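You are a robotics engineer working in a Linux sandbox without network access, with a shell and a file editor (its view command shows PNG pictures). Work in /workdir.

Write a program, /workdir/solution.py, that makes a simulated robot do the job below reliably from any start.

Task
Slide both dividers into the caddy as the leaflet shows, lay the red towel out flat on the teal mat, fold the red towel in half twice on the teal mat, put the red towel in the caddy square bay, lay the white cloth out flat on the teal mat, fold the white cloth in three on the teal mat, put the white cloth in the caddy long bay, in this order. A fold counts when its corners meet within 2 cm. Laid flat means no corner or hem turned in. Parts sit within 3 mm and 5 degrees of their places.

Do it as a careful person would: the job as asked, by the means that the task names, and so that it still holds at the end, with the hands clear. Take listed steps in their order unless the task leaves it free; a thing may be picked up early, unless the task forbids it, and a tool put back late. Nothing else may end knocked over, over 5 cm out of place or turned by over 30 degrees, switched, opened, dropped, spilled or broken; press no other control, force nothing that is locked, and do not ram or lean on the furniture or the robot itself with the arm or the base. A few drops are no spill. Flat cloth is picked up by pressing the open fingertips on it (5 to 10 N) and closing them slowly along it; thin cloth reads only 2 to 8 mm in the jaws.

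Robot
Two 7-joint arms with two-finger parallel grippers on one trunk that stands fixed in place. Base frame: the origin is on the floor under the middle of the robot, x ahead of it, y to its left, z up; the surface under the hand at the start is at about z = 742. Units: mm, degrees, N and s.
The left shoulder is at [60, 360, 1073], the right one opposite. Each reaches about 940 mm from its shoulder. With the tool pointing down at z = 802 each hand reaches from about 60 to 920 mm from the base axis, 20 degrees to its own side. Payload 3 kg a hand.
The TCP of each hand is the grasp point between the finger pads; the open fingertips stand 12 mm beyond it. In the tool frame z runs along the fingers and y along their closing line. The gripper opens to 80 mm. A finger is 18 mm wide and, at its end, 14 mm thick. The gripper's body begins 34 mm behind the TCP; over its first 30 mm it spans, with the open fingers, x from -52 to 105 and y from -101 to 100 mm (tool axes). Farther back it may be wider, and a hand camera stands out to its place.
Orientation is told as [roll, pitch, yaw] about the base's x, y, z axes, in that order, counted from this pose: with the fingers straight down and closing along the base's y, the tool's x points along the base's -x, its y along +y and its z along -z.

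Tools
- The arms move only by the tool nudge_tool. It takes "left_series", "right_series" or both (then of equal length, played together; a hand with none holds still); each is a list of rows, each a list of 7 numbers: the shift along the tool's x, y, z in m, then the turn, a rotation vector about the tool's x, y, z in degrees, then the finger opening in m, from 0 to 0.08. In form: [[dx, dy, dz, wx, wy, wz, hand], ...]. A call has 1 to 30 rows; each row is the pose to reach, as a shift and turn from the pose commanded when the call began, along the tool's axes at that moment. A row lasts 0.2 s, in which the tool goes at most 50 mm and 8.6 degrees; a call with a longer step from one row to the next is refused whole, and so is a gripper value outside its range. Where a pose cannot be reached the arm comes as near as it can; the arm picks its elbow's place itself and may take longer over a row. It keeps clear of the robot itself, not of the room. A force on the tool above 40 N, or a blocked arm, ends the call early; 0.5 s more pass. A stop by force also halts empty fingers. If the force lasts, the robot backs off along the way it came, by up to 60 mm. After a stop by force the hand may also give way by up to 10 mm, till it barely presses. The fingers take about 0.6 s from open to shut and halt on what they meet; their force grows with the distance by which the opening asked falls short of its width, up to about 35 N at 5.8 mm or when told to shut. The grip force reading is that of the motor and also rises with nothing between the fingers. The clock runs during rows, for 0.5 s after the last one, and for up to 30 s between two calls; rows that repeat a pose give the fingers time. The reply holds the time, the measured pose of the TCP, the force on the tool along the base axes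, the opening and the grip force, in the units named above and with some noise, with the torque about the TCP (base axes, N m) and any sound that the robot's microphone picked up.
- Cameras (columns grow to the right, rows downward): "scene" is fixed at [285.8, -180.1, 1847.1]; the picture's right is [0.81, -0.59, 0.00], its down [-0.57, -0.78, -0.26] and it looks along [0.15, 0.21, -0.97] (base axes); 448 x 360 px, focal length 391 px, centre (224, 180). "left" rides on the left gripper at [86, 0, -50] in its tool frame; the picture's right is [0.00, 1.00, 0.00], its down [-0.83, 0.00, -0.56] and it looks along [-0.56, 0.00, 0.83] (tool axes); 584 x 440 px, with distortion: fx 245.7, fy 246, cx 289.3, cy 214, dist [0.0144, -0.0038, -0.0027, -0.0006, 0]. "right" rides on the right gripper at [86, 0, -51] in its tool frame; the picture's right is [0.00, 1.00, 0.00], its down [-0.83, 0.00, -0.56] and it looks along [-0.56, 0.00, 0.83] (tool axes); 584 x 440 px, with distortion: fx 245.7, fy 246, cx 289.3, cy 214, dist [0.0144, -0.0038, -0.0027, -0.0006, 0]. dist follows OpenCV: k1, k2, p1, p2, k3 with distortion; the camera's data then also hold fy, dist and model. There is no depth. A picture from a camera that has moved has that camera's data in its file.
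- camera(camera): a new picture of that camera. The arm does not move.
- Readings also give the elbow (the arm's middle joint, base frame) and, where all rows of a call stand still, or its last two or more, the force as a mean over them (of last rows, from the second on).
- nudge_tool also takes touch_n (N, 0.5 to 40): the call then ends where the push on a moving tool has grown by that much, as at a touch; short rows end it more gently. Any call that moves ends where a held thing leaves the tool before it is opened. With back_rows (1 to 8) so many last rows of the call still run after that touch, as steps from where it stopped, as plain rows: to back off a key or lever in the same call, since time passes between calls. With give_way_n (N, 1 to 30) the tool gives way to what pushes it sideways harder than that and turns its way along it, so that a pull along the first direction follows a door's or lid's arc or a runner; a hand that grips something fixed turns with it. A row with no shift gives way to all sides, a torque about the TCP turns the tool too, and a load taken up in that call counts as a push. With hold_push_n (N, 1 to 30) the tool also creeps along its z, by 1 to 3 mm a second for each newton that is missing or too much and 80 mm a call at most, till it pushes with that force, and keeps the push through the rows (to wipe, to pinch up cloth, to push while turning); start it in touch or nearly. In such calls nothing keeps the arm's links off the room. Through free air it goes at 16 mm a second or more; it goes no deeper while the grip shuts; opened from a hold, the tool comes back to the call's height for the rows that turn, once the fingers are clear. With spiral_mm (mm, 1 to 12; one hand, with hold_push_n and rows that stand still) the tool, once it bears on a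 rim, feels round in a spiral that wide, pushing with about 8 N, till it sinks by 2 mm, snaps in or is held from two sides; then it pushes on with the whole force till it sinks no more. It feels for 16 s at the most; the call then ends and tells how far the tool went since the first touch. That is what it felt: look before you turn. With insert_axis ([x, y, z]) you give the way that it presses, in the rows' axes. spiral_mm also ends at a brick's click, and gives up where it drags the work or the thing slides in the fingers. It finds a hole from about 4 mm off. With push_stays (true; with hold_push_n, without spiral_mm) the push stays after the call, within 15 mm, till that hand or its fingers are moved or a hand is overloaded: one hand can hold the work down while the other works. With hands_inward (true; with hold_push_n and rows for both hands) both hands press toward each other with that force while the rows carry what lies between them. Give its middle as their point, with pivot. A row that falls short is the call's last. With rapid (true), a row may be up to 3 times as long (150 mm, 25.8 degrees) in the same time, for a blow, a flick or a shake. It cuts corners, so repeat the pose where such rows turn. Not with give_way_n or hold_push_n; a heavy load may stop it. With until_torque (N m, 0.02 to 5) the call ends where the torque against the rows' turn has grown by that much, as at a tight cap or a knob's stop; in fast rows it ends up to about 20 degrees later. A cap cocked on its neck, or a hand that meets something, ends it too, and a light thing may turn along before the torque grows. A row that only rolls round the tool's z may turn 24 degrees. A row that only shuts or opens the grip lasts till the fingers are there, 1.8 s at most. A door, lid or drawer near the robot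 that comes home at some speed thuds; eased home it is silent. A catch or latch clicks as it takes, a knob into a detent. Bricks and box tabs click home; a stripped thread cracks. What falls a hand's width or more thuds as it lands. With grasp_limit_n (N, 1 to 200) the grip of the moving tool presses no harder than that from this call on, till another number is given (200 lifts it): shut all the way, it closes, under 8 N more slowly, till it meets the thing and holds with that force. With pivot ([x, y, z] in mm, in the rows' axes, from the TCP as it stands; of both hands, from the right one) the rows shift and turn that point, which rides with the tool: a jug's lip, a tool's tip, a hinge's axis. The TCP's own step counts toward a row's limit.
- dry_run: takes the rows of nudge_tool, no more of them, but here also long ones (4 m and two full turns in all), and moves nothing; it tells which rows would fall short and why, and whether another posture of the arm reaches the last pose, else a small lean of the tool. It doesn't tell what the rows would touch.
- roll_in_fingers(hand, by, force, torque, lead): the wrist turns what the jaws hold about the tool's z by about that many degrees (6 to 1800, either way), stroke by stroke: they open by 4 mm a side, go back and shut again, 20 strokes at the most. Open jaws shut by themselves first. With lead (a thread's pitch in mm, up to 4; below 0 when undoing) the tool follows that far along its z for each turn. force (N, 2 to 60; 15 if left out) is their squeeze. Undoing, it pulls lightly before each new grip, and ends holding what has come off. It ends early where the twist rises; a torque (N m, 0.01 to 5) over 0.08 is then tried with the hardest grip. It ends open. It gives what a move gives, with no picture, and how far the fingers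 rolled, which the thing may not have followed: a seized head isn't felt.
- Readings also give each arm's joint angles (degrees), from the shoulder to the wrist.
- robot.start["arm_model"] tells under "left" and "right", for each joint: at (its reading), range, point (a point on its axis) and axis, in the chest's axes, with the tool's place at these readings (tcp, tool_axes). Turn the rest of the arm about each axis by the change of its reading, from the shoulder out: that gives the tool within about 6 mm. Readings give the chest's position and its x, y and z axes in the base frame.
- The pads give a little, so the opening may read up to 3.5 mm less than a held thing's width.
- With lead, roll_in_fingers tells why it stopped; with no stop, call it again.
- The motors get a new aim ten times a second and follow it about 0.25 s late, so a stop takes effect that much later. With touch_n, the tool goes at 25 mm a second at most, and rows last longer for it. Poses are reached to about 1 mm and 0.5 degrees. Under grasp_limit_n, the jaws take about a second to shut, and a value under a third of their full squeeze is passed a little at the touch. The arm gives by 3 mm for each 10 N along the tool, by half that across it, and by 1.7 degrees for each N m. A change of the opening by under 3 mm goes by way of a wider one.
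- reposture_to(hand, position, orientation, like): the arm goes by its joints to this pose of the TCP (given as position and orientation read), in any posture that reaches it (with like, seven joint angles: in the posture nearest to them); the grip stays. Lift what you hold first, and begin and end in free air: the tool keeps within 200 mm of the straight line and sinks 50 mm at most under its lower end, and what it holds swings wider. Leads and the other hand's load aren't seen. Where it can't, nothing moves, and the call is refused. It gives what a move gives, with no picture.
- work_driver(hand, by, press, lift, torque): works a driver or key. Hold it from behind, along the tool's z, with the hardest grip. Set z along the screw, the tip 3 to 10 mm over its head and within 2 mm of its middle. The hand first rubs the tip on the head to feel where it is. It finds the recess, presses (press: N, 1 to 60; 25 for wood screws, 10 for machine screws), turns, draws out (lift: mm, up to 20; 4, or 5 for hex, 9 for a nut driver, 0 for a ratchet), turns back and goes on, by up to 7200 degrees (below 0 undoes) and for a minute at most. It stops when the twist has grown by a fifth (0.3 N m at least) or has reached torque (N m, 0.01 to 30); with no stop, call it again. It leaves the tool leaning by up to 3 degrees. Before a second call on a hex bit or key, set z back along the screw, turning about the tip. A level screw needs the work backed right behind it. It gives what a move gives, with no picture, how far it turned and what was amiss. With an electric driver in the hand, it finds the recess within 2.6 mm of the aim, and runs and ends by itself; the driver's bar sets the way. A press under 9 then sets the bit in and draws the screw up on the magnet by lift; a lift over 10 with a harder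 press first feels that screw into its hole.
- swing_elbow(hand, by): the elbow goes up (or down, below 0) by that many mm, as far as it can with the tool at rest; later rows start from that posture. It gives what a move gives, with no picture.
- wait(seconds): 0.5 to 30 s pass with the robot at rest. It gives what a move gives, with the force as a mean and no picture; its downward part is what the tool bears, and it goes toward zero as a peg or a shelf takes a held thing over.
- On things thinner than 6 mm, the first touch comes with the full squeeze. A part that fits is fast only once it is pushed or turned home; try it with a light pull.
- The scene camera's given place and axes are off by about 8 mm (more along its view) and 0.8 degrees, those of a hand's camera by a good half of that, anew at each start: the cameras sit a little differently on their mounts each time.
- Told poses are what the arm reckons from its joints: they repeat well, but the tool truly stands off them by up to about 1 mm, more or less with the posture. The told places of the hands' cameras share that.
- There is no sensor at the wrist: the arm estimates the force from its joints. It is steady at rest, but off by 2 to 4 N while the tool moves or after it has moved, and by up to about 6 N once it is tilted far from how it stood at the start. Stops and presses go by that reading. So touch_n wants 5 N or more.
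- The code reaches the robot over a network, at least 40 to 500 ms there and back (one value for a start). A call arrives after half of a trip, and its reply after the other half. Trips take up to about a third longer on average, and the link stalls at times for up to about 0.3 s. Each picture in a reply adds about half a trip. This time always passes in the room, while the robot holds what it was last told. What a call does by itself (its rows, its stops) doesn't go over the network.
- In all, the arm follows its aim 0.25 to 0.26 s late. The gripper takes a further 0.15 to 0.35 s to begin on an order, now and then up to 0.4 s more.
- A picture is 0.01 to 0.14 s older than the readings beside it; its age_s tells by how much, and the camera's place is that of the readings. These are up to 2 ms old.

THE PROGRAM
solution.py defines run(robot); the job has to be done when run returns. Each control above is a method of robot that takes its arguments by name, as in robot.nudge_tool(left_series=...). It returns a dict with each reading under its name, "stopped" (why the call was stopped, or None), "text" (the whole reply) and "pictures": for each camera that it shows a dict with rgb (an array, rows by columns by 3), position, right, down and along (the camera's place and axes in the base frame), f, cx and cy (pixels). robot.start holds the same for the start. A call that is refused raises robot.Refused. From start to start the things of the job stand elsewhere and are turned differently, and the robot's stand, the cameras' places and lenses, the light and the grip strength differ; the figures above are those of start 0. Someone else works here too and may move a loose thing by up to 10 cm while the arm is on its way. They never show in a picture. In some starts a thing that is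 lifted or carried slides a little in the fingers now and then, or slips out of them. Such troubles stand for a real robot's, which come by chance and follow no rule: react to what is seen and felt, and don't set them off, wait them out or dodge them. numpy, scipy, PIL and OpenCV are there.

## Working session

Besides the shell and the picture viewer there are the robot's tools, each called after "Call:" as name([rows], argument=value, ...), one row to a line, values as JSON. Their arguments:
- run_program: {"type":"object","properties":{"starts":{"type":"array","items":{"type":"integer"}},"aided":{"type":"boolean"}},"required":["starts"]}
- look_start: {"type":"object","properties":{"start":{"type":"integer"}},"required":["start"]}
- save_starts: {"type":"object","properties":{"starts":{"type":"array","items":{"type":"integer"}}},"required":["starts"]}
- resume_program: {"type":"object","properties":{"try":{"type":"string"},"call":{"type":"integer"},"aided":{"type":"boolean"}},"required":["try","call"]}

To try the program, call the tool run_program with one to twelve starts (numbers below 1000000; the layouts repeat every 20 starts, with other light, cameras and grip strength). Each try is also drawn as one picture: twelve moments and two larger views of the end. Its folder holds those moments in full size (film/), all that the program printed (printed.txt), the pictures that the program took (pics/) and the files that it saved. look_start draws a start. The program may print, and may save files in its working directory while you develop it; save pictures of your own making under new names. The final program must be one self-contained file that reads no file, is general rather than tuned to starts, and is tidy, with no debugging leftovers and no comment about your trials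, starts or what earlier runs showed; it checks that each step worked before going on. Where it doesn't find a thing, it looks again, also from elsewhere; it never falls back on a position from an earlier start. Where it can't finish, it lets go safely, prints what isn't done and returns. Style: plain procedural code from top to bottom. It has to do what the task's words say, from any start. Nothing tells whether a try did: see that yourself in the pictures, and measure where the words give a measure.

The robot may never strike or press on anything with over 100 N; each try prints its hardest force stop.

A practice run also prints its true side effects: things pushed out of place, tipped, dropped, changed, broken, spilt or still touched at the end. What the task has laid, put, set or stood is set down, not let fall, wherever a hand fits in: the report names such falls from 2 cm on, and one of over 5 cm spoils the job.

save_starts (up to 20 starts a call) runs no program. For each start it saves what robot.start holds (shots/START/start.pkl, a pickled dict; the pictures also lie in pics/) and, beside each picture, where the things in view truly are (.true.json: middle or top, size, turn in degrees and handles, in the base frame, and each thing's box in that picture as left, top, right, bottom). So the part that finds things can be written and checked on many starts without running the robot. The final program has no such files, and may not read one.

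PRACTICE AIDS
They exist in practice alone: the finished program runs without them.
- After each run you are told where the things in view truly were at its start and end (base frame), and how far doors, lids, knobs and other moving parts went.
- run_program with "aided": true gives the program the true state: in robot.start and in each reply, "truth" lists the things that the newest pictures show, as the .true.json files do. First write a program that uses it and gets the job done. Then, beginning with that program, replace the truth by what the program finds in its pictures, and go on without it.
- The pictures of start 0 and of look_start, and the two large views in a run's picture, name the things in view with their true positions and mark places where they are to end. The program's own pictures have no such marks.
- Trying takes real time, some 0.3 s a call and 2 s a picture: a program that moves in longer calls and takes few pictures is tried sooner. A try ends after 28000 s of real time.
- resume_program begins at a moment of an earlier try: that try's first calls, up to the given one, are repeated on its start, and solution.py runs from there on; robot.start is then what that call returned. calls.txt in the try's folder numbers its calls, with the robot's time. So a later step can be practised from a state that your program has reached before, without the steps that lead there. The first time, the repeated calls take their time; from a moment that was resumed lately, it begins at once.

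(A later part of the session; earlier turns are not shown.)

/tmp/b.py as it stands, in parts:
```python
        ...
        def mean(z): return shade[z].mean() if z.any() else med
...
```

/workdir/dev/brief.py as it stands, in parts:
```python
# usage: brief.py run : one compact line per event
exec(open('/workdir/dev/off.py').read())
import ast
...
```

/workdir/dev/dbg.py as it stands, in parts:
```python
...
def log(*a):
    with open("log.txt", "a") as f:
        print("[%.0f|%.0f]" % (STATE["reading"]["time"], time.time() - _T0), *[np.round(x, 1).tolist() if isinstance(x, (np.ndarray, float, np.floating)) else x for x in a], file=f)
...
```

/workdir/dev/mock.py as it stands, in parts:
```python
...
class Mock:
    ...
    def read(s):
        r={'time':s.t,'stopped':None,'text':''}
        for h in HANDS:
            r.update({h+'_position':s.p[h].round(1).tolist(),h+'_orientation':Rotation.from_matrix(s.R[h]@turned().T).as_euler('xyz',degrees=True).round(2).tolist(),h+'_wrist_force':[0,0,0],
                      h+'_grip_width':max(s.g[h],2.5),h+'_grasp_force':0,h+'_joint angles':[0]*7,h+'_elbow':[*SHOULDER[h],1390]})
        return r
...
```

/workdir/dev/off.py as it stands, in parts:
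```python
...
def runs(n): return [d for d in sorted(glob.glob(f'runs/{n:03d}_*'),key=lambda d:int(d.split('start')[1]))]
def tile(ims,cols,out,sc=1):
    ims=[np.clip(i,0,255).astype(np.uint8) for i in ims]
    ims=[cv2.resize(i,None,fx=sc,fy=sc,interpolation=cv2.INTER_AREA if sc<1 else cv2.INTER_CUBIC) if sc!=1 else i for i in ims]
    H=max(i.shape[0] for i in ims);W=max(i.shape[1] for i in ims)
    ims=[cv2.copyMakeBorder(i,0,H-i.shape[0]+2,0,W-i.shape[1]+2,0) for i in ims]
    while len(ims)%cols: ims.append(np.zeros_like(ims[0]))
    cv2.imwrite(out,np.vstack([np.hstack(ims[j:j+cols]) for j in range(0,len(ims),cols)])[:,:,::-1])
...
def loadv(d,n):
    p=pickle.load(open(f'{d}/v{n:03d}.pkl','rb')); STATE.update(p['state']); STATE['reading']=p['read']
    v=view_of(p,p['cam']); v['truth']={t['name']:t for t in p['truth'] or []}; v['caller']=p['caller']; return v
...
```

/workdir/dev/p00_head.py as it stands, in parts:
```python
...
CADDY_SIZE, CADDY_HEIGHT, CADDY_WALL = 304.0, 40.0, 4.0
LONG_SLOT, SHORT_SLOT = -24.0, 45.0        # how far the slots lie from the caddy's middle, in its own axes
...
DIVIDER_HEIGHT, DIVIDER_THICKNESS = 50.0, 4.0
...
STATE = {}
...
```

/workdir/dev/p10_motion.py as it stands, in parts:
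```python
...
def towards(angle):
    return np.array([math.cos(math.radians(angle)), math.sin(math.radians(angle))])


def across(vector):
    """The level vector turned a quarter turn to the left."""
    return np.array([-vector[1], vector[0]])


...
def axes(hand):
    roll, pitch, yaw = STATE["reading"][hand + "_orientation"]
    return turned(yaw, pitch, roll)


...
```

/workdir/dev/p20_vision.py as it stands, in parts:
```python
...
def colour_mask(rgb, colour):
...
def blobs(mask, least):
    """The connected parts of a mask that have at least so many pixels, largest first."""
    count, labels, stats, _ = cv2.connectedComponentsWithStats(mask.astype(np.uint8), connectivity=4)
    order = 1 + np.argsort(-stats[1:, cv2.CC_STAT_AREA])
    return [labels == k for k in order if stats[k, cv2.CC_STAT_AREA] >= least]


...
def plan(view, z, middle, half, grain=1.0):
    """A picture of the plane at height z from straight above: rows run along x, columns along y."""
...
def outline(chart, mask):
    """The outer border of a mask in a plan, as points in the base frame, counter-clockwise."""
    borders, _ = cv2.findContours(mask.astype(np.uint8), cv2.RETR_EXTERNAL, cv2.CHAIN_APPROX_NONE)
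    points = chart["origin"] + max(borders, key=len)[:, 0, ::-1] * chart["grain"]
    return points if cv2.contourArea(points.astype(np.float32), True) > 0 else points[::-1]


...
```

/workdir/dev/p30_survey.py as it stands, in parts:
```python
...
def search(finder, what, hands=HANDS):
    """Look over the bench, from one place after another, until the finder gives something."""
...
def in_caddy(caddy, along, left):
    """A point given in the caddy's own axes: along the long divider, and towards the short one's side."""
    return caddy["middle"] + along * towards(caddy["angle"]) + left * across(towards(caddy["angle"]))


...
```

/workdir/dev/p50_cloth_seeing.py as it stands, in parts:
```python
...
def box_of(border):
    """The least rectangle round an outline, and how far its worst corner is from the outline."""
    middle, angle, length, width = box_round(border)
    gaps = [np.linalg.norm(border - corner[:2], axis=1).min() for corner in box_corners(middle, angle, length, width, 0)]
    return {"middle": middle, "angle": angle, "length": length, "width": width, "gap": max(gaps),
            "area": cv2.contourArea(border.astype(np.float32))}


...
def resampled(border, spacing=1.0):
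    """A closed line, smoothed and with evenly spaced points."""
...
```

```bash
cd /workdir/dev; cat p20_vision.py p30_survey.py
```

```text
# ---------------------------------------------------------------- seeing

def mounted(view, mount):
    """The view as seen from a camera that sits off its told place by mount (shift, then turn, in its own axes)."""
    place, frame = view["told"]
    return dict(view, place=place + frame @ mount[:3],
                frame=frame @ Rotation.from_rotvec(mount[3:6], degrees=True).as_matrix())


def view_of(picture, hand):
    frame = Rotation.from_matrix(np.column_stack([picture["right"], picture["down"], picture["along"]])).as_matrix()
    lens = np.array([[picture["f"], 0, picture["cx"]], [0, picture.get("fy", picture["f"]), picture["cy"]], [0, 0, 1.0]])
    view = mounted({"rgb": np.asarray(picture["rgb"], np.float32) * STATE["balance"][hand],
                    "told": (np.array(picture["position"], float), frame),
                    "lens": lens, "dist": np.array(picture.get("dist", np.zeros(5)), float),
                    "tcp": position(hand), "tool": axes(hand), "opening": opening(hand)}, STATE["mount"][hand])
    view["free"] = clear_of_hand(view)
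    return view


def look(hand):
    return view_of(STATE["robot"].camera(camera=hand)["pictures"][hand], hand)


def pixels_of(view, points):
    """Where the points show in the picture; points out of sight get a place outside it."""
    local = (np.asarray(points, float) - view["place"]) @ view["frame"]
    depth = np.maximum(local[..., 2], 1e-6)
    x, y = local[..., 0] / depth, local[..., 1] / depth
    excess = np.maximum(np.hypot(x, y) / 1.9, 1.0)
    x, y = x / excess, y / excess
    k1, k2, p1, p2, k3 = view["dist"]
    r2 = x * x + y * y
    swell = 1 + r2 * (k1 + r2 * (k2 + r2 * k3))
    u = view["lens"][0, 0] * (x * swell + 2 * p1 * x * y + p2 * (r2 + 2 * x * x)) + view["lens"][0, 2]
    v = view["lens"][1, 1] * (y * swell + 2 * p2 * x * y + p1 * (r2 + 2 * y * y)) + view["lens"][1, 2]
    return np.stack([u, v], axis=-1)


def rays_of(view, pixels):
    flat = cv2.undistortPoints(np.asarray(pixels, float).reshape(-1, 1, 2), view["lens"], view["dist"]).reshape(-1, 2)
    return np.column_stack([flat, np.ones(len(flat))]) @ view["frame"].T


def on_plane(view, pixels, point, normal=UP):
    """Where the pixels' rays meet the plane through the point."""
    rays = rays_of(view, pixels)
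    return view["place"] + rays * ((np.asarray(point) - view["place"]) @ normal / (rays @ normal))[:, None]


def sample(image, pixels, outside=0.0):
    pixels = np.asarray(pixels, np.float32)
    return cv2.remap(image, pixels[..., 0].copy(), pixels[..., 1].copy(), cv2.INTER_LINEAR,
                     borderMode=cv2.BORDER_CONSTANT, borderValue=(outside,) * 3)


def tints(rgb):
    """Redness and blueness against green, each between -1 and 1 and free of brightness."""
    red, green, blue = np.moveaxis(cv2.GaussianBlur(rgb, (0, 0), 0.8), -1, 0)
    return (red - green) / (red + green + 6), (blue - green) / (blue + green + 6)


def light(view, weights):
    """A mix of the colour channels in linear light, in which blurred edges keep their place."""
    return (128 * (view["rgb"] / 128) ** 2.1) @ np.float32(weights)


def colour_mask(rgb, colour):
    redness, blueness = tints(rgb)
    if colour == "teal":
        return (redness < -0.17) & (blueness > -0.2)
    if colour == "yellow":
        limit = np.where(rgb[..., 1] > np.percentile(rgb[..., 1], 70), -0.22, -0.36) - 1.2 * redness
        return (blueness < np.maximum(limit, -0.6)) & (redness > -0.05) & (redness < 0.4)
    if colour == "red":
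        return (redness + 0.6 * blueness > 0.13) & (redness > 0.12) & (blueness > -0.45)
    neutral = (redness > -0.12) & (redness < 0.16) & (blueness > -0.15 + 0.2 * np.maximum(redness, 0))
    return neutral & (rgb.sum(axis=-1) > 12)


def blobs(mask, least):
    """The connected parts of a mask that have at least so many pixels, largest first."""
    count, labels, stats, _ = cv2.connectedComponentsWithStats(mask.astype(np.uint8), connectivity=4)
    order = 1 + np.argsort(-stats[1:, cv2.CC_STAT_AREA])
    return [labels == k for k in order if stats[k, cv2.CC_STAT_AREA] >= least]


def clear_of_hand(view):
    """The part of a hand's picture that its own fingers and body leave free."""
    free = np.ones(view["rgb"].shape[:2], np.uint8)
    half = view["opening"] / 2
    for side in (-1, 1):
        for box in ([(x, y, z) for x in (-14, 14) for y in (half - 4, half + 19) for z in (-14, 16)],
                    [(x, y, z) for x in (-16, 17) for y in (half + 2, half + 33) for z in (-6, -36)]):
            corners = view["tcp"] + np.array(box) * [1, side, 1] @ view["tool"].T
            cv2.fillConvexPoly(free, cv2.convexHull(pixels_of(view, corners).astype(np.int32)), 0)
    body = view["tcp"] + np.array([[24, 0, -29]]) @ view["tool"].T
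    free[max(int(pixels_of(view, body)[0, 1]), 0):] = 0
    return free


def plan(view, z, middle, half, grain=1.0):
    """A picture of the plane at height z from straight above: rows run along x, columns along y."""
    ticks = np.arange(-half, half + grain / 2, grain)
    xs, ys = np.meshgrid(middle[0] + ticks, middle[1] + ticks, indexing="ij")
    pixels = pixels_of(view, np.stack([xs, ys, np.full_like(xs, z)], axis=-1))
    return {"rgb": sample(view["rgb"], pixels), "seen": sample(view["free"].astype(np.float32), pixels) > 0.99,
            "origin": np.asarray(middle[:2], float) - half, "grain": grain}


def outline(chart, mask):
    """The outer border of a mask in a plan, as points in the base frame, counter-clockwise."""
    borders, _ = cv2.findContours(mask.astype(np.uint8), cv2.RETR_EXTERNAL, cv2.CHAIN_APPROX_NONE)
    points = chart["origin"] + max(borders, key=len)[:, 0, ::-1] * chart["grain"]
    return points if cv2.contourArea(points.astype(np.float32), True) > 0 else points[::-1]


def box_round(points):
    """Middle, heading of the longer side, length and width of the least rectangle round the points."""
    middle, (length, width), angle = cv2.minAreaRect(np.asarray(points, np.float32))
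    if length < width:
        length, width, angle = width, length, angle + 90
    return np.array(middle, float), wrapped(angle, 0, 180), length, width


def box_corners(middle, angle, length, width, z):
    along = towards(angle)
    return np.array([at(middle + a * along * length / 2 + b * across(along) * width / 2, z)
                     for a, b in ((-1, -1), (1, -1), (1, 1), (-1, 1))])


def edge_pixels(view, signal, start, end, inward, search, least):
    """Where the signal rises most steeply towards the inside, near the picture of the line from start to end."""
    shares = np.linspace(0.06, 0.94, 40)[:, None]
    points = start + (end - start) * shares
    base = pixels_of(view, points)
    run = pixels_of(view, points + unit(end - start)) - base
    normal = np.column_stack([-run[:, 1], run[:, 0]]) / np.maximum(np.linalg.norm(run, axis=1), 1e-9)[:, None]
    normal *= np.sign(np.sum(normal * (pixels_of(view, points + inward) - base), axis=1))[:, None]
    offsets = np.arange(-search - 2, search + 2.01, 0.25)
    grid = base[:, None] + normal[:, None] * offsets[:, None]
    sideways = normal[:, None, ::-1] * [1, -1]
    profiles = np.mean([sample(signal, grid + k * sideways) for k in (-2, -1, 0, 1, 2)], axis=0)
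    slopes = 4 * ndimage.gaussian_filter1d(profiles, 3.0, axis=1, order=1)
    peaks = 1 + np.argmax(slopes[:, 1:-1], axis=1)
    before, top, after = (slopes[np.arange(len(base)), peaks + k] for k in (-1, 0, 1))
    found = offsets[peaks] + 0.125 * (after - before) / np.maximum(2 * top - before - after, 1e-6)
    free = sample(view["free"].astype(np.float32), grid).min(axis=1) > 0.99
    return (base + normal * found[:, None])[free & (np.abs(found) < search) & (top > least)]


def misses(view, pixels, start, end):
    """How many pixels each of these lies off the picture of the line from start to end."""
    if not len(pixels):
        return np.zeros(0)
    return rays_of(view, pixels) @ unit(np.cross(start - view["place"], end - view["place"])) * view["lens"][0, 0]


# ---------------------------------------------------------------- the bench, the mat and the caddy

def lift_clear(hands):
    """Raise low hands straight up, clear of everything on the bench."""
    clear = STATE["mat"]["z"] + 150
    low = {hand: (at(position(hand), clear),) for hand in hands if position(hand)[2] < clear - 10}
    if low:
        move(low)


def park(*hands):
    """Raise the hands and draw them back to their own sides."""
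    lift_clear(hands)
    for hand in hands:
        place = np.array([410.0, 470.0 * SIDE[hand], STATE["mat"]["z"] + 270])
        if np.linalg.norm(position(hand) - place) < 10:
            continue
        if not holding(hand):
            swing(hand, place, turned(-30 * SIDE[hand]))
        if np.linalg.norm(position(hand) - place) > 10:
            move({hand: (place, turned(-30 * SIDE[hand]))})


def let_go():
    """Set down on the mat whatever the hands hold, and draw them back."""
    for hand in HANDS:
        if holding(hand):
            if not holding(other(hand)):
                park(other(hand))
                over = at(STATE["mat"]["middle"], max(position(hand)[2], STATE["mat"]["z"] + 150))
                move({hand: [(at(position(hand), over[2]),), (over, turned())]})
            lowering = {each: (at(position(each), STATE["mat"]["z"] + TIP + 6),) for each in HANDS if holding(each)}
            move(lowering, step=5.0, touch_n=8)
            set_grip({each: 40.0 for each in lowering}, 2)
    park(*HANDS)


def look_down(hand, xy, height, yaw=0.0):
    """A picture from that high over a point of the bench."""
    place, pose = camera_pose(at(xy, STATE["mat"]["z"] + height), yaw)
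    place[:2] = SHOULDER[hand] + unit(place[:2] - SHOULDER[hand]) * np.clip(stretch_to(hand, place), 330, 700)
    lift_clear([hand])
    if abs(elbow_offset(hand)) > 25:
        swing(hand, place, pose)
    go({hand: (place, pose, 80.0)}, rest=1)
    return look(hand)


def search(finder, what, hands=HANDS):
    """Look over the bench, from one place after another, until the finder gives something."""
    for x, y, height in ((520, 290, 450), (500, 130, 480), (650, 400, 480), (400, 480, 420)):
        for hand in (hand for hand in hands if not holding(hand)):
            if abs(position(other(hand))[1]) < 380 and y < 250:
                park(other(hand))
            found = finder(look_down(hand, (x, y * SIDE[hand]), height))
            if found is not None:
                return found
    raise Trouble(f"the {what} was not found")


def spot_mat(view):
    chart = plan(view, STATE["mat"]["z"], view["place"], 600, 2.0)
    for part in blobs(colour_mask(chart["rgb"], "teal"), 10000)[:1]:
        middle, angle, length, width = box_round(outline(chart, part))
        if width > 0.75 * MAT_SIZE[1]:
            return {"middle": middle, "angle": angle, "length": length, "width": width, "z": STATE["mat"]["z"]}
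    return None


def feel_mat(hand):
    """Find the mat's height by resting the shut fingertips on it."""
    mat = STATE["mat"]
    go({hand: [(at(mat["middle"], mat["z"] + 160), turned(), 0.0), (at(mat["middle"], mat["z"] + TIP + 18),)]}, rest=1)
    if not move({hand: (at(mat["middle"], mat["z"] - 10),)}, step=3.0, touch_n=6):
        raise Trouble("the mat was not felt")
    play({hand: [(position(hand), axes(hand), 0.0)] * 6}, hold_push_n=6)
    show("felt", [hand])  #D
    mat["z"] = position(hand)[2] - TIP - 0.5
    go({hand: (position(hand) + 100 * UP, None, 80.0)})


def calibrate(hand):
    """Find how the hand's camera truly sits, and the mat's place, from views of the mat's edges."""
    mat = STATE["mat"]
    views = []
    for ahead, height, yaw, pitch in ((0, 350, -75 * SIDE[hand], 24), (0, 350, 75 * SIDE[hand], 24),
                                      (-140, 220, 0, -3), (35, 260, 0, 36)):
        go({hand: camera_pose(at(mat["middle"] + [ahead, 0], mat["z"] + height), yaw, pitch)}, rest=1)
        views.append(look(hand))
    guess = np.array([0, 0, 0, 0, 0, 0, *mat["middle"], mat["angle"], mat["length"], mat["width"], mat["z"]], float)
    for reach in (22, 6, 2.5):
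        corners = box_corners(guess[6:8], *guess[8:])
        edges = [(view, k, edge_pixels(mounted(view, guess), light(view, (-1, 1, 0)), corners[k - 1], corners[k],
                                       unit(2 * corners.mean(axis=0) - corners[k - 1] - corners[k]), reach, 3))
                 for view in views for k in range(4)]

        def errors(values):
            box = box_corners(values[6:8], *values[8:])
            return np.concatenate([misses(mounted(view, values), pixels, box[k - 1], box[k]) for view, k, pixels in edges]
                                  + [values[:3] / 20, values[3:6] / 2, [2 * (values[11] - mat["z"])]])

        guess = least_squares(errors, guess, loss="soft_l1", f_scale=0.3).x
    if np.sum(np.abs(errors(guess)) < 0.5) < 250:
        raise Trouble(f"the {hand} camera could not be set by the mat's edges")
    STATE["mount"][hand] = guess[:6]
    STATE["mat"] = {"middle": guess[6:8], "angle": guess[8], "length": guess[9], "width": guess[10], "z": mat["z"]}
    log("calibrated", hand, guess)  #D
    tint = np.median(views[0]["rgb"][colour_mask(views[0]["rgb"], "teal")], axis=0)
    STATE["balance"][hand] = np.float32(MAT_TINT * tint[1] / tint)


def mat_heading():
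    return wrapped(STATE["mat"]["angle"], 0, 90)


def on_mat(ahead, left):
    """A point given from the mat's middle, along its sides."""
    return STATE["mat"]["middle"] + ahead * towards(mat_heading()) + left * across(towards(mat_heading()))


def rim_level():
    return STATE["mat"]["z"] - MAT_THICKNESS + CADDY_HEIGHT


def spot_caddy(view):
    """The caddy's rough place: a grey square with coloured bench all round it."""
    grain = 4.0
    chart = plan(view, rim_level(), view["place"], 560, grain)
    grey = np.where(chart["seen"], 2.0 * colour_mask(chart["rgb"], "grey") - 1, 0).astype(np.float32)
    ticks = np.arange(-60, 61) * grain
    xs, ys = np.meshgrid(ticks, ticks, indexing="ij")
    best = (0.0, None)
    for angle in range(-45, 45, 3):
        c, s = towards(angle)
        inside = CADDY_SIZE / 2 - np.maximum(np.abs(c * xs + s * ys), np.abs(c * ys - s * xs))
        band, ring = (inside > 0) & (inside < 40), (inside < 0) & (inside > -14)
        score = cv2.filter2D(grey, -1, np.float32(band / band.sum() - ring / ring.sum()), borderType=cv2.BORDER_CONSTANT)
        if score.max() > best[0]:
            cell = np.array(np.unravel_index(np.argmax(score), score.shape))
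            best = (score.max(), {"middle": chart["origin"] + cell * grain, "angle": float(angle)})
    return best[1] if best[0] > 1.1 else None


def fit_caddy(view, caddy, way=None):
    """The caddy's exact place, or only its place along one way, from the outline of its rim; None if the picture does not bear it out."""
    signal = -np.abs(light(view, (1, -1, 0))) - np.abs(light(view, (0, 1, -1)))
    yellow = ndimage.binary_dilation(colour_mask(view["rgb"], "yellow"), iterations=2)
    view = dict(view, free=view["free"] & ~yellow)
    guess = np.array([*caddy["middle"], caddy["angle"], 0.0])

    def sides(values):
        for k in range(4):
            outward = towards(values[2] + 90 * k)
            from_outside = (view["place"][:2] - values[:2]) @ outward > CADDY_SIZE / 2
            z = rim_level() + values[3] - (CADDY_HEIGHT - 2 if from_outside else 2)
            middle = values[:2] + outward * (CADDY_SIZE / 2 - 2)
            yield at(middle - 150 * across(outward), z), at(middle + 150 * across(outward), z), at(outward, 0)

    for reach in (12, 4, 2):
        edges = [edge_pixels(view, signal, start + 2 * outward, end + 2 * outward, -outward, reach, 2.5)
                 for start, end, outward in sides(guess)]

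        def errors(values):
            parts = [[values[3] / 2], (values[:3] - guess[:3]) / 100]
            for pixels, (start, end, outward) in zip(edges, sides(values)):
                clear = unit(np.cross(end - start, start - view["place"]))
                clear *= 2 * np.sign(clear @ outward)
                parts.append(misses(view, pixels, start + clear, end + clear))
            return parts

        guess = least_squares(lambda values: np.concatenate(errors(values)), guess, loss="cauchy", f_scale=0.5).x
    agreeing = [np.sum(np.abs(part) < 0.8) for part in errors(guess)[2:]]
    if way is None:
        return {"middle": guess[:2], "angle": guess[2]} if sorted(agreeing)[1] >= 6 and sum(agreeing) >= 40 else None
    facing = [count for k, count in enumerate(agreeing) if abs(towards(guess[2] + 90 * k) @ way) > 0.7]
    if min(facing) < 5 or sum(facing) < 18:
        return None
    return {"middle": caddy["middle"] + way * ((guess[:2] - caddy["middle"]) @ way), "angle": guess[2]}


def in_caddy(caddy, along, left):
    """A point given in the caddy's own axes: along the long divider, and towards the short one's side."""
    return caddy["middle"] + along * towards(caddy["angle"]) + left * across(towards(caddy["angle"]))


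def ribs_show(view, caddy):
    """How plainly ribs show where the leaflet has the three slots, on walls that are otherwise smooth."""
    wall = CADDY_SIZE / 2 - 8
    shade = np.log(cv2.GaussianBlur(view["rgb"].mean(axis=2), (0, 0), 0.6) + 8)
    total = 0.0
    for slot, run in (((-wall, LONG_SLOT), (0, 1)), ((wall, LONG_SLOT), (0, 1)), ((SHORT_SLOT, wall), (1, 0))):
        grid = [[at(in_caddy(caddy, *(np.array(slot) + k * np.array(run))), rim_level() - depth) for k in range(-14, 15)]
                for depth in range(4, 28, 4)]
        total += np.abs(np.diff(sample(shade, pixels_of(view, grid)), axis=1)).mean()
    return total


def find_caddy():
    """Find the caddy and which way round it stands."""
    park(*filter(holding, HANDS))
    caddy = STATE.get("caddy")
    for height in (390, 430, 360):
        caddy = caddy or search(spot_caddy, "caddy", ("right", "left"))
        hand = nearer_hand(caddy["middle"])
        hand = other(hand) if holding(hand) else hand
        park(other(hand))
        view = look_down(hand, caddy["middle"] - [55, 0], height)
        caddy = fit_caddy(view, spot_caddy(view) or caddy)
        if caddy is not None:
            ways = [dict(caddy, angle=wrapped(caddy["angle"] + turn)) for turn in (0, 90, 180, 270)]
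            known = STATE.get("caddy")
            STATE["caddy"] = max(ways, key=lambda way: -abs(wrapped(way["angle"] - known["angle"])) if known else ribs_show(view, way))
            return
    raise Trouble("the caddy's rim was not made out")


def survey():
    """Find the mat, set both cameras by it, and find the caddy."""
    STATE["mat"] = search(spot_mat, "teal mat")
    headings = {}
    for hand in HANDS:
        park(other(hand))
        if hand == "left":
            feel_mat(hand)
        calibrate(hand)
        headings[hand] = mat_heading()
    for hand in HANDS:
        STATE["mount"][hand][3:] += (headings[other(hand)] - headings[hand]) / 2 * UP_IN_PICTURE
    STATE["mat"]["angle"] += (headings["left"] - headings["right"]) / 2
    find_caddy()
```

```bash
cd /workdir; cat > /tmp/bias.py <<'E'
import re,sys,glob,json
import numpy as np
for run in (42,43,44,45,46):
  for d in sorted(glob.glob('/workdir/runs/%03d_start*'%run),key=lambda s:int(s.split('start')[1])):
    try: L=open(d+'/log.txt').read().split('\n')
    except: continue
    prev=None;var=''
    for i,l in enumerate(L):
        if ' VAR ' in l: var=l.split('VAR')[1][:70]
        m=re.search(r'CLOTH \d+ (F1|F2|END)? ?(.*)',l)
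        if m and i+1<len(L):
            c=re.search(r'(red towel|white cloth) (\[\[.*\]\]) open',L[i+1])
            if not c: continue
            C=np.array(json.loads(c.group(2)))
            if m.group(1)==sys.argv[2] and c.group(1).startswith(sys.argv[1]):
                print(run,d.split('start')[1],var,m.group(2)[-52:]);print('     ',prev.tolist() if prev is not None else '','->',C.tolist())
            prev=C
E
python3 /tmp/bias.py red F2 | sed 's/, /,/g'; echo; python3 /tmp/bias.py white F1 | sed 's/, /,/g'
```

```text
43 0  43.6,126.1] 88.9 LxW 133.6 132.2 gap 7.5 area% 24.5
      [[480,197,745],[486,-60,746],[486,-61,743],[488,191,743]] -> [[478,195,744],[486,191,756],[483,173,754],[488,191,743]]
44 0  red 7.3,130.5] -1.4 LxW 135.9 133.2 gap 11.0 area% 24.8
      [[491,193,754],[490,-61,745],[486,-65,743],[514,184,743]] -> [[484,197,754],[491,194,751],[494,187,760],[512,185,743]]
44 2  red 46.0,133.3] -1.0 LxW 134.9 130.9 gap 4.8 area% 24.4
      [[490,193,763],[484,-64,745],[484,-60,743],[485,188,743]] -> [[478,192,745],[485,199,755],[485,187,761],[486,188,743]]
44 5  red 44.1,127.3] -2.9 LxW 134.4 128.8 gap 6.8 area% 23.9
      [[488,191,755],[492,-66,743],[482,-62,743],[486,190,743]] -> [[481,189,750],[490,192,759],[490,184,762],[486,190,743]]
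44 8  red 44.5,132.0] 88.9 LxW 135.9 134.1 gap 6.9 area% 25.1
      [[489,194,756],[485,-62,744],[485,-59,743],[499,191,743]] -> [[479,193,750],[487,201,751],[483,185,756],[499,192,743]]
44 9  red 1.6,134.3] -5.3 LxW 136.9 133.5 gap 13.1 area% 24.3
      [[485,192,743],[500,-66,743],[480,-58,751],[501,194,749]] -> [[483,208,742],[509,201,767],[486,191,758],[499,196,743]]
44 16  red 42.9,126.7] 86.6 LxW 135.0 132.0 gap 7.6 area% 24.8
      [[488,195,746],[483,-56,746],[483,-62,743],[511,186,743]] -> [[481,199,745],[488,195,757],[482,178,755],[509,187,743]]
45 0  red {'hbite': 50.0,'hside': 0.0,'hthick': 3.8,'rwide': 44.0} 60.8,133.8] 83.4 LxW 145.0 133.1 gap 9.9 area% 26.5
      [[501,192,743],[481,-61,746],[485,-61,743],[527,180,743]] -> [[503,213,742],[511,212,751],[506,190,761],[516,191,743]]
45 2  red {'hbite': 40.0,'hside': 10.0,'hthick': 3.8,'rwide': 39.0} 47.0,121.6] -3.7 LxW 138.8 133.6 gap 7.8 area% 25.0
      [[483,187,750],[487,-73,753],[487,-69,748],[491,182,746]] -> [[481,188,748],[493,190,758],[490,178,760],[491,183,744]]
45 3  red {'hbite': 40.0,'hside': 0.0,'hthick': 4.4,'rwide': 64.0} 5.4,124.5] -4.4 LxW 137.3 132.9 gap 10.1 area% 24.9
      [[477,184,754],[476,-72,748],[474,-69,743],[478,182,743]] -> [[470,181,748],[482,194,754],[480,181,762],[478,182,743]]
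45 5  red {'hbite': 32.0,'hside': 20.0,'hthick': 3.5,'rwide': 39.0} 5.1,118.4] 81.7 LxW 138.9 132.7 gap 12.3 area% 24.6
      [[511,189,754],[488,-62,747],[492,-81,744],[498,169,750]] -> [[506,197,743],[503,190,747],[509,184,763],[496,169,744]]
46 0  red {'fheight': 30.0,'fover': 8.0,'hand2': 'left','hbite': 50.0} 9.8,135.2] -87.6 LxW 137.7 123.8 gap 7.0 area% 23.2
      [[406,188,755],[403,-67,743],[409,-65,761],[452,175,760]] -> [[402,188,750],[413,189,768],[395,196,746],[446,189,745]]
46 1  red {'fheight': 8.0,'fover': 2.0,'fstroke': 30.0,'hand2': 'right',.7,-29.4] -87.7 LxW 151.5 131.8 gap 30.6 area% 23.9
      [[405,192,749],[406,-65,750],[401,-64,751],[410,185,757]] -> [[405,-85,757],[405,-68,743],[397,-66,743],[408,-108,749]]
46 2  red {'fheight': 18.0,'fover': 6.0,'fstroke': 24.0,'hand2': 'right' 6.6,-35.3] -2.3 LxW 145.5 143.1 gap 42.3 area% 22.5
      [[406,194,753],[398,-61,743],[390,-58,753],[421,188,765]] -> [[391,-67,767],[399,-61,743],[373,-49,749],[436,-105,765]]
46 3  red {'fheight': 40.0,'fover': 10.0,'hand2': 'right','hbite': 56.0,3.2,-30.1] -0.4 LxW 143.7 131.8 gap 24.4 area% 24.5
      [[398,175,743],[421,-71,743],[398,-73,779],[437,160,759]] -> [[390,-86,764],[420,-68,743],[381,-80,743],[427,-88,747]]
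46 4  red {'fheight': 12.0,'fover': 4.0,'fstroke': 36.0,'hand2': 'left',.5,138.3] -87.4 LxW 138.8 136.8 gap 15.9 area% 24.8
      [[376,180,751],[386,-75,743],[388,-72,758],[393,171,761]] -> [[374,180,747],[383,185,773],[377,198,751],[373,181,749]]
46 5  red {'fheight': 22.0,'fover': 6.0,'hand2': 'left','hbite': 56.0} 36.8,129.4] 88.3 LxW 130.7 126.1 gap 8.1 area% 21.3
      [[381,193,743],[372,-65,743],[364,-59,759],[418,183,747]] -> [[381,193,743],[392,183,772],[376,189,745],[428,194,746]]

44 0  white 39.7,60.6] -89.6 LxW 263.1 93.7 gap 17.2 area% 32.7
      [[382,196,743],[370,-62,743],[625,-72,743],[641,177,743]] -> [[405,194,743],[408,-65,743],[467,-58,743],[479,188,747]]
44 1  white 9.5,62.8] -85.5 LxW 267.9 107.8 gap 18.6 area% 35.3
      [[401,189,753],[403,-57,743],[649,-68,745],[648,186,743]] -> [[398,186,747],[420,-66,743],[508,-62,746],[490,193,749]]
44 2  white 58.6,63.3] -89.9 LxW 270.9 93.0 gap 23.9 area% 32.1
      [[391,187,743],[405,-70,743],[654,-56,743],[643,186,755]] -> [[420,198,743],[421,-61,743],[505,-53,747],[479,171,760]]
44 3  white 471.5,52.0] 88.9 LxW 266.2 99.6 gap 15.7 area% 34.0
      [[406,185,754],[409,-70,766],[653,-74,743],[643,178,743]] -> [[424,186,743],[424,-71,744],[509,-75,743],[509,180,743]]
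44 4  white 38.5,53.0] 84.4 LxW 267.8 107.8 gap 20.9 area% 35.4
      [[380,187,743],[390,-58,757],[642,-71,743],[637,183,743]] -> [[396,192,743],[372,-54,757],[458,-80,743],[493,174,743]]
44 10  white 3.7,84.0] -87.2 LxW 260.8 100.0 gap 16.6 area% 31.7
      [[363,214,741],[367,-33,743],[624,-32,750],[618,212,741]] -> [[367,214,741],[378,-38,743],[465,-34,759],[435,215,750]]
44 13  white 38.8,37.6] -86.9 LxW 263.8 98.8 gap 30.2 area% 31.4
      [[361,152,743],[402,-89,766],[636,-52,743],[620,180,743]] -> [[387,165,743],[397,-77,762],[479,-51,746],[444,165,758]]
44 16  white 439.8,43.5] 87.0 LxW 261.1 99.6 gap 20.2 area% 32.6
      [[377,178,743],[371,-78,743],[625,-81,747],[636,171,743]] -> [[400,179,743],[405,-81,743],[475,-85,744],[480,170,744]]
46 6  white {'zdir': 1,'sbite': 54.0,'sthick': 2.2,'wwide': 56.0} 83.2,50.3] -89.0 LxW 262.4 98.2 gap 11.1 area% 34.5
      [[383,192,743],[381,-67,743],[634,-68,754],[637,179,743]] -> [[531,180,743],[550,-77,746],[614,-77,748],[626,176,743]]
46 8  white {'zdir': -1,'sbite': 54.0,'sthick': 2.2,'wwide': 56.0} 36.8,50.7] 89.3 LxW 260.2 102.2 gap 18.0 area% 32.8
      [[378,184,743],[377,-73,743],[626,-68,743],[638,173,743]] -> [[388,183,743],[405,-78,743],[461,-78,753],[483,173,751]]
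46 9  white {'zdir': 1,'sbite': 44.0,'sthick': 2.0,'wwide': 62.0} 82.9,49.3] -89.6 LxW 264.9 97.5 gap 13.8 area% 34.8
      [[380,188,743],[378,-69,743],[629,-74,755],[639,178,743]] -> [[534,181,751],[544,-77,756],[614,-78,751],[627,176,743]]
46 10  white {'zdir': -1,'trail': 1,'sbite': 54.0,'sthick': 2.4,'wwide': 45.5,50.5] -78.6 LxW 257.2 92.9 gap 16.1 area% 31.2
      [[378,180,743],[393,-78,743],[639,-63,743],[637,179,749]] -> [[393,170,743],[441,-81,743],[503,-60,744],[449,182,759]]
46 13  white {'zdir': 1,'sbite': 50.0,'sthick': 2.4,'wwide': 52.0} 565.1,52.8] 85.4 LxW 268.5 97.4 gap 20.2 area% 33.3
      [[377,208,741],[355,-48,743],[607,-68,751],[630,182,743]] -> [[529,188,743],[533,-67,752],[579,-83,743],[623,169,743]]
46 16  white {'zdir': -1,'trail': 1,'sbite': 48.0,'sthick': 2.0,'wwide': 444.2,55.3] 88.1 LxW 268.9 97.1 gap 18.1 area% 33.7
      [[377,187,743],[374,-70,743],[633,-76,743],[636,180,743]] -> [[401,193,743],[389,-65,743],[469,-78,762],[489,176,744]]
```

```bash
cd /workdir; for s in 0 1 2 3 4 5 6 8 9 10; do echo "== $s"; grep -E "CLOTH|LAY|DRAW|FETCH|SMOOTH|TROUBLE|BADFOLD|NOTFLAT|open" runs/046_start$s/log.txt | python3 -c "
import sys,re
o=[]
for l in sys.stdin:
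    t=l.split(']')[0][1:]
    if 'CLOTH' in l:
        m=re.search(r'area% ([\d.]+)',l); o.append('%s%s(%s'%(t+':', re.search(r'F1|F2|END|',l[l.index('CLOTH')+8:].strip()).group(0), m.group(1) if m else ''))
    elif 'open' in l and o and not o[-1].endswith(')') and '(' in o[-1]: o[-1]+='/%d)'%float(re.search(r'open ([\d.]+)',l).group(1))
    elif 'open' not in l: o.append(l.split()[1]+('e' if 'True' in l else ''))
print(' '.join(o))
"; done
```

```text
== 0
76|117:(28.1/31) LAY 160|404:(60.6/65) LAYe 218|551:(94.9/100) 260|651:F1(42.8/49) 296|779:F2(23.2/26) 354|1010:END(/27)
== 1
80|131:(28.0/31) LAY 164|436:(67.2/71) LAYe 221|582:(90.3/96) SMOOTH 246|628:(94.8/100) LAYe 302|772:(91.4/98) 342|871:F1(48.7/52) 386|993:F2(23.9/26) BADFOLD 388|997:(23.9/26) DRAW 430|1129:(25.4/29) FETCH 469|1260:(26.6/29) FETCH
== 2
72|101:(28.2/31) LAY 152|361:(55.2/60) LAYe 203|481:(95.0/100) 239|570:F1(49.0/52) 281|683:F2(22.5/24) BADFOLD 284|688:(22.4/24) DRAW 319|787:(18.6/21) DRAW 360|896:(20.7/22) DRAW 392|987:(20.0/22) DRAW 428|1087:(23.7/25)
== 3
67|107:(28.3/31) LAY 139|372:(52.2/56) LAYe 188|500:(93.4/99) 225|586:F1(43.3/46) 264|702:F2(24.5/26) 310|896:END(/24)
== 4
73|106:(27.8/31) LAY 150|361:(58.1/63) LAYe 204|487:(91.1/98) SMOOTH 227|527:(95.8/100) 264|611:F1(48.9/52) 297|727:F2(24.8/27) 352|928:END(/27)
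== 5
74|119:(28.5/31) LAY 153|367:(71.8/76) LAYe 205|495:(91.3/98) SMOOTH 229|535:(95.9/100) 268|625:F1(42.9/48) 301|742:F2(21.3/24) 355|957:END(/24)
== 6
101|214:(31.6/36) FETCH 135|313:(32.5/36) LAYe 201|506:(88.5/93) SMOOTH 223|545:(95.2/100) 270|672:F1(34.5/37) 325|893:END(/36)
== 8
112|234:(31.6/36) FETCH 144|319:(31.7/35) LAYe 216|543:(83.0/88) SMOOTH 240|582:(91.7/97) 286|709:F1(32.8/37) 345|953:END(/43)
== 9
107|258:(31.6/36) FETCH 141|355:(35.7/39) LAYe 210|563:(90.6/95) SMOOTH 232|607:(96.4/100) 274|719:F1(34.8/38) 328|926:END(/44)
== 10
116|255:(32.2/36) FETCH 153|359:(34.4/37) LAYe 225|571:(84.7/89) SMOOTH 248|608:(92.0/96) 290|726:F1(31.2/35) 351|956:END(/26)
```

```bash
cd /workdir; grep -E "CLOTH|LAY|SMOOTH|sides|open" runs/046_start1/log.txt | sed 's/, /,/g' | sed -n 7,22p; sed -n 1,80p dev/off.py | head -50; cat dev/mock.py | head -60
```

```text
[164|436] sides [253.3,157.7,171.0,247.7] 45450.4
[164|436] LAY [516.6,164.5] [458.4,-51.2] -14.9 0.8 True
[221|582] CLOTH 8  [530.3,56.5] -90.0 LxW 262.0 250.4 gap 18.1 area% 90.3
[221|582]  red towel [[408,188,757],[410,-56,747],[658,-67,750],[639,182,743]] open 96.0 top 759.0
[221|582] sides [251.4,242.7,237.7,243.5] 61075.0
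[221|582] SMOOTH
[246|628] CLOTH 9  [506.8,56.4] -0.7 LxW 266.5 261.1 gap 30.6 area% 94.8
[246|628]  red towel [[377,189,754],[395,-55,743],[636,-69,749],[632,185,743]] open 100.0 top 754.0
[246|628] sides [250.9,238.8,252.6,241.2] 64098.7
[246|628] LAY [594.9,169.3] [596.9,-52.4] 1.0 6.0 True
[302|772] CLOTH 10  [529.4,58.5] -89.6 LxW 265.8 251.4 gap 14.2 area% 91.4
[302|772]  red towel [[404,190,754],[409,-60,754],[658,-68,751],[640,181,743]] open 98.0 top 759.0
[302|772] sides [251.5,247.2,242.0,250.8] 61796.1
[327|839] hang red towel [[407,191,753],[412,-60,754],[436,-52,764],[437,183,749]] open 49.0 top 765.0
[342|871] CLOTH 11 F1 [463.7,57.5] 89.4 LxW 265.8 136.0 gap 12.8 area% 48.7
[342|871]  red towel [[405,192,749],[406,-65,750],[401,-64,751],[410,185,757]] open 52.0 top 760.0
# offline helpers
import glob,pickle,sys,os
os.chdir('/workdir')
for f in sorted(glob.glob('dev/p[0-9][0-9]_*.py')): exec(open(f).read())
STATE.update(balance={h:np.ones(3,np.float32) for h in HANDS}, mount={h:np.zeros(6) for h in HANDS})
np.set_printoptions(precision=2,suppress=True,linewidth=200)
def load(f):
    p=pickle.load(open(f,'rb')); STATE['reading']=p['read']; return view_of(p,p['cam'])
def runs(n): return [d for d in sorted(glob.glob(f'runs/{n:03d}_*'),key=lambda d:int(d.split('start')[1]))]
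def tile(ims,cols,out,sc=1):
    ims=[np.clip(i,0,255).astype(np.uint8) for i in ims]
    ims=[cv2.resize(i,None,fx=sc,fy=sc,interpolation=cv2.INTER_AREA if sc<1 else cv2.INTER_CUBIC) if sc!=1 else i for i in ims]
    H=max(i.shape[0] for i in ims);W=max(i.shape[1] for i in ims)
    ims=[cv2.copyMakeBorder(i,0,H-i.shape[0]+2,0,W-i.shape[1]+2,0) for i in ims]
    while len(ims)%cols: ims.append(np.zeros_like(ims[0]))
    cv2.imwrite(out,np.vstack([np.hstack(ims[j:j+cols]) for j in range(0,len(ims),cols)])[:,:,::-1])
def log(*a): print(*[np.round(x, 1).tolist() if isinstance(x, (np.ndarray, float, np.floating)) else x for x in a])
def show(*a): pass
def tshow(*a): pass
def loadv(d,n):
    p=pickle.load(open(f'{d}/v{n:03d}.pkl','rb')); STATE.update(p['state']); STATE['reading']=p['read']
    v=view_of(p,p['cam']); v['truth']={t['name']:t for t in p['truth'] or []}; v['caller']=p['caller']; return v
def calls(d): return [(int(l.split()[2]),l.split()[3:]) for l in open(d+'/log.txt') if l.split()[1:2]==['look']]
# runs the folds and stows against a robot that only follows its rows
import os,sys,numpy as np
os.chdir('/tmp'); exec(open('/workdir/solution.py').read())
class Mock:
    class Refused(Exception): pass
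    def __init__(s):
        s.p={'left':np.array([440.,390,1061]),'right':np.array([482.,-54,1009])}; s.R={h:turned() for h in HANDS}; s.g={h:80. for h in HANDS}; s.t=0; s.start=s.read()
    def read(s):
        r={'time':s.t,'stopped':None,'text':''}
        for h in HANDS:
            r.update({h+'_position':s.p[h].round(1).tolist(),h+'_orientation':Rotation.from_matrix(s.R[h]@turned().T).as_euler('xyz',degrees=True).round(2).tolist(),h+'_wrist_force':[0,0,0],
                      h+'_grip_width':max(s.g[h],2.5),h+'_grasp_force':0,h+'_joint angles':[0]*7,h+'_elbow':[*SHOULDER[h],1390]})
        return r
    def nudge_tool(s,**k):
        for h in HANDS:
            rows=k.get(h+'_series')
            if not rows: continue
            a=np.vstack([np.zeros(7),rows]); assert len(rows)<=30
            if not k.get('rapid'): assert np.linalg.norm(np.diff(a[:,:3],axis=0),axis=1).max()<.0501 and np.linalg.norm(np.diff(a[:,3:6],axis=0),axis=1).max()<8.7,(h,a)
            assert 0<=a[:,6].min() and a[:,6].max()<=.08
            s.p[h]=s.p[h]+s.R[h]@a[-1,:3]*1000; s.R[h]=s.R[h]@Rotation.from_rotvec(a[-1,3:6],degrees=True).as_matrix(); s.g[h]=a[-1,6]*1000
            if 'hold_push_n' in k: s.p[h][2]=756
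        s.t+=1
        if VERB: print('   ',*[f"{h[0]} {s.p[h].round().tolist()} {np.round(s.read()[h+'_orientation']).tolist()} {s.g[h]:.0f}" for h in HANDS if k.get(h+'_series')])
        return s.read()
    def reposture_to(s,hand,position,orientation,like=None):
        s.p[hand]=np.array(position); s.R[hand]=turned(*orientation[::-1]); return s.read()
    def swing_elbow(s,**k): return s.read()
def rect(x0,x1,y0,y1):
    b=resampled(np.vstack([np.linspace(a,b,200) for a,b in zip([(x0,y0),(x1,y0),(x1,y1),(x0,y1)],[(x1,y0),(x1,y1),(x0,y1),(x0,y0)])]))
    return dict(box_of(b),border=b)
VERB='-v' in sys.argv
def peek(*a): pass
def log(*a):
    if a[0] in('fold','square','strip'): print(*[np.round(x,1) if not isinstance(x,str) else x for x in a])
dbegin(Mock()); quickstate()
if __name__=='__main__':
  for h in HANDS:
    TUNE.update(hand2=h,fstroke=20*(h=='left')); print('==',h)
    print(fold_in_half(rect(377,637,-72,188))); print(fold_again(rect(377,510,-72,188))); stow_square(rect(377,510,*((55,188) if h=='left' else (-72,61))))
  for z,t in((1,-1),(-1,-1),(-1,1)):
    TUNE.update(zdir=z,trail=t); print('==',z,t)
    print(fold_in_three(rect(377,637,-72,188))); stow_strip(rect(*((377,467) if z<0 else (547,637)),-72,188))
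```

```bash
cd /workdir/dev; cat > p65_bay.py <<'E'


def bay_span(colour):
    """The near right and far left corners of a cloth's bay, in the caddy's own axes."""
    inner, half = CADDY_SIZE / 2 - CADDY_WALL, DIVIDER_THICKNESS / 2
    if colour == "red":
        return np.array([[-inner, LONG_SLOT + half], [SHORT_SLOT - half, inner]])
    return np.array([[-inner, -inner], [inner, LONG_SLOT - half]])


def bay_middle(colour):
    return in_caddy(STATE["caddy"], *bay_span(colour).mean(axis=0))


def from_caddy(xy):
    """A point in the caddy's own axes."""
    along = towards(STATE["caddy"]["angle"])
    return (xy - STATE["caddy"]["middle"]) @ np.column_stack([along, across(along)])


def spot_stowed(view, colour):
    """The outline of the cloth in or over the caddy, or None."""
    chart = plan(view, STATE["mat"]["z"] + 12, STATE["caddy"]["middle"], 260)
    places = from_caddy(chart["origin"] + np.moveaxis(np.indices(chart["seen"].shape), 0, -1))
    mask = colour_mask(chart["rgb"], "red" if colour == "red" else "grey") & chart["seen"]
    if colour == "white":
        shade = cv2.GaussianBlur(chart["rgb"][..., 1], (0, 0), 1.0)
        inside = mask & (np.abs(places).max(axis=-1) < CADDY_SIZE / 2)
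        dark, pale = np.percentile(shade[inside], (25, 96)) if inside.any() else (0, 0)
        mask &= (shade > 0.4 * dark + 0.6 * pale) & (pale > 1.5 * dark) & (np.abs(places).max(axis=-1) < CADDY_SIZE / 2 + 20)
    for part in blobs(ndimage.binary_closing(ndimage.binary_opening(mask, iterations=3), iterations=4), 4000)[:1]:
        border = resampled(outline(chart, part))
        return dict(box_of(border), border=border)
    return None
E
cat > /tmp/bay.py <<'E'
exec(open('/workdir/dev/off.py').read())
ims=[]
for run in (44,45,46):
  for d in runs(run):
    L=open(d+'/log.txt').read().split('\n')
    for i,l in enumerate(L):
        if 'CLOTH' in l and ' END ' in l:
            n=int(l.split()[2]); col='red' if 'red' in L[i+1] else 'white'
            v=loadv(d,n); c=spot_stowed(v,col)
            ch=plan(v,754,STATE['caddy']['middle'],190); im=np.clip(ch['rgb'],0,255).astype(np.uint8).copy()
            if c is None: print(d[5:],col,None)
            else:
                p=from_caddy(c['border']); s=bay_span(col)
                print(d[5:],col,'%.0f x %.0f gap %.0f area %.1f'%(c['length'],c['width'],c['gap'],c['area']/676),'out',np.round(s[0]-p.min(0)),np.round(p.max(0)-s[1]),L[i+1].split('[[')[1].split('open')[0].replace(', ',','))
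                cv2.polylines(im,[np.int32(c['border']-ch['origin'])[:,::-1].copy()],True,(0,255,255),1)
            im=im[::-1,::-1].copy(); cv2.putText(im,d[5:].replace('_start','/'),(3,16),0,.6,(255,255,0),2); ims.append(im)
tile(ims,6,'/workdir/v/a.png',.6)
E
python3 /tmp/bay.py
```

```text
044_start0 red 154 x 148 gap 24 area 27.5 out [ -0. -13.] [-24.   1.] 364,-261,756],[393,-287,755],[405,-292,761],[379,-263,745]] 
044_start0 white 242 x 152 gap 78 area 33.6 out [-24. -26.] [-17.  62.] 464,-264,775],[634,-391,745],[616,-340,745],[387,-355,744]] 
044_start1 white 272 x 163 gap 92 area 44.4 out [ -2. -58.] [-27. 105.] 384,-212,746],[454,-305,794],[627,-360,754],[376,-355,745]] 
044_start2 red 196 x 191 gap 61 area 35.0 out [44. -0.] [-48.  35.] 437,-123,741],[312,-294,741],[394,-268,751],[380,-256,745]] 
044_start2 white 253 x 88 gap 23 area 25.4 out [-26. -14.] [-17. -18.] 414,-354,757],[630,-395,745],[639,-347,749],[401,-347,765]] 
044_start3 white 288 x 153 gap 90 area 29.8 out [-29. -47.] [-59. 159.] 470,-274,780],[643,-404,748],[631,-405,782],[380,-391,749]] 
044_start4 white 246 x 100 gap 39 area 25.0 out [-25. -26.] [-28.  11.] 392,-354,745],[614,-392,744],[621,-334,755],[389,-340,745]] 
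044_start5 red 147 x 145 gap 17 area 27.2 out [  3. -13.] [-47. -12.] 379,-301,752],[378,-270,761],[396,-284,760],[363,-276,748]] 
044_start8 red 246 x 141 gap 61 area 33.0 out [ 45. -14.] [-38.  58.] 369,-91,764],[311,-233,741],[412,-302,751],[373,-262,748]] 
044_start9 red 151 x 142 gap 26 area 26.4 out [-12. -10.] [-36.  -9.] 374,-295,745],[381,-285,760],[412,-317,745],[415,-243,748]] 
044_start10 white 262 x 79 gap 15 area 25.6 out [-15. -29.] [-22.  -9.] 372,-384,745],[627,-383,744],[633,-343,751],[380,-337,761]] 
044_start16 red 149 x 146 gap 22 area 27.5 out [ 3. -8.] [-45. -11.] 370,-316,747],[381,-290,770],[400,-298,761],[399,-258,745]] 
044_start16 white 244 x 100 gap 36 area 26.8 out [-35. -29.] [-15.  17.] 426,-319,779],[607,-372,745],[631,-345,755],[399,-355,744]] 
045_start2 red 200 x 123 gap 48 area 25.9 out [ 34. -16.] [-32. -19.] 498,-170,756],[514,-164,750],[515,-176,750],[344,-218,784]] 
045_start3 red 157 x 124 gap 35 area 22.2 out [-49. -20.] [ 15. -26.] 522,-189,786],[526,-183,782],[566,-189,755],[474,-202,779]] 
045_start5 red 202 x 123 gap 48 area 26.8 out [ 31. -10.] [-26. -14.] 485,-162,751],[507,-164,748],[520,-199,745],[348,-213,757]] 
046_start0 red 142 x 140 gap 36 area 24.1 out [  1. -17.] [-52. -11.] 386,-175,747],[397,-174,764],[378,-162,745],[371,-183,745]] 
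046_start3 red 137 x 129 gap 19 area 23.6 out [-37. -19.] [-25. -12.] 414,-290,754],[418,-273,745],[404,-284,756],[445,-290,745]] 
046_start4 red 154 x 140 gap 22 area 26.1 out [-4. -3.] [-45. -13.] 377,-197,747],[386,-176,753],[395,-155,745],[409,-169,748]] 
046_start5 red 135 x 129 gap 17 area 22.7 out [-12. -24.] [-50. -10.] 374,-173,745],[394,-174,772],[376,-160,754],[391,-167,752]] 
046_start6 white 256 x 84 gap 15 area 28.6 out [-18. -37.] [-22.  -1.] 377,-406,745],[629,-408,763],[644,-350,749],[390,-322,751]] 
046_start8 white 260 x 88 gap 25 area 27.0 out [-13. -46.] [-23.  26.] 393,-303,762],[638,-335,745],[628,-420,745],[383,-400,763]] 
046_start9 white 236 x 166 gap 95 area 36.6 out [-30. -16.] [-27.  69.] 381,-404,745],[623,-426,759],[637,-346,749],[518,-253,762]] 
046_start10 white 252 x 66 gap 20 area 20.1 out [-24. -11.] [-20. -43.] 389,-385,745],[632,-394,746],[632,-358,760],[388,-360,746]] 
046_start13 white 260 x 80 gap 28 area 23.3 out [-16. -27.] [-21. -12.] 374,-380,777],[592,-410,762],[644,-374,745],[399,-352,745]] 
046_start16 white 266 x 76 gap 17 area 25.4 out [ -2. -39.] [-27.  -6.] 372,-395,745],[618,-416,745],[627,-330,765],[386,-343,757]] 
```

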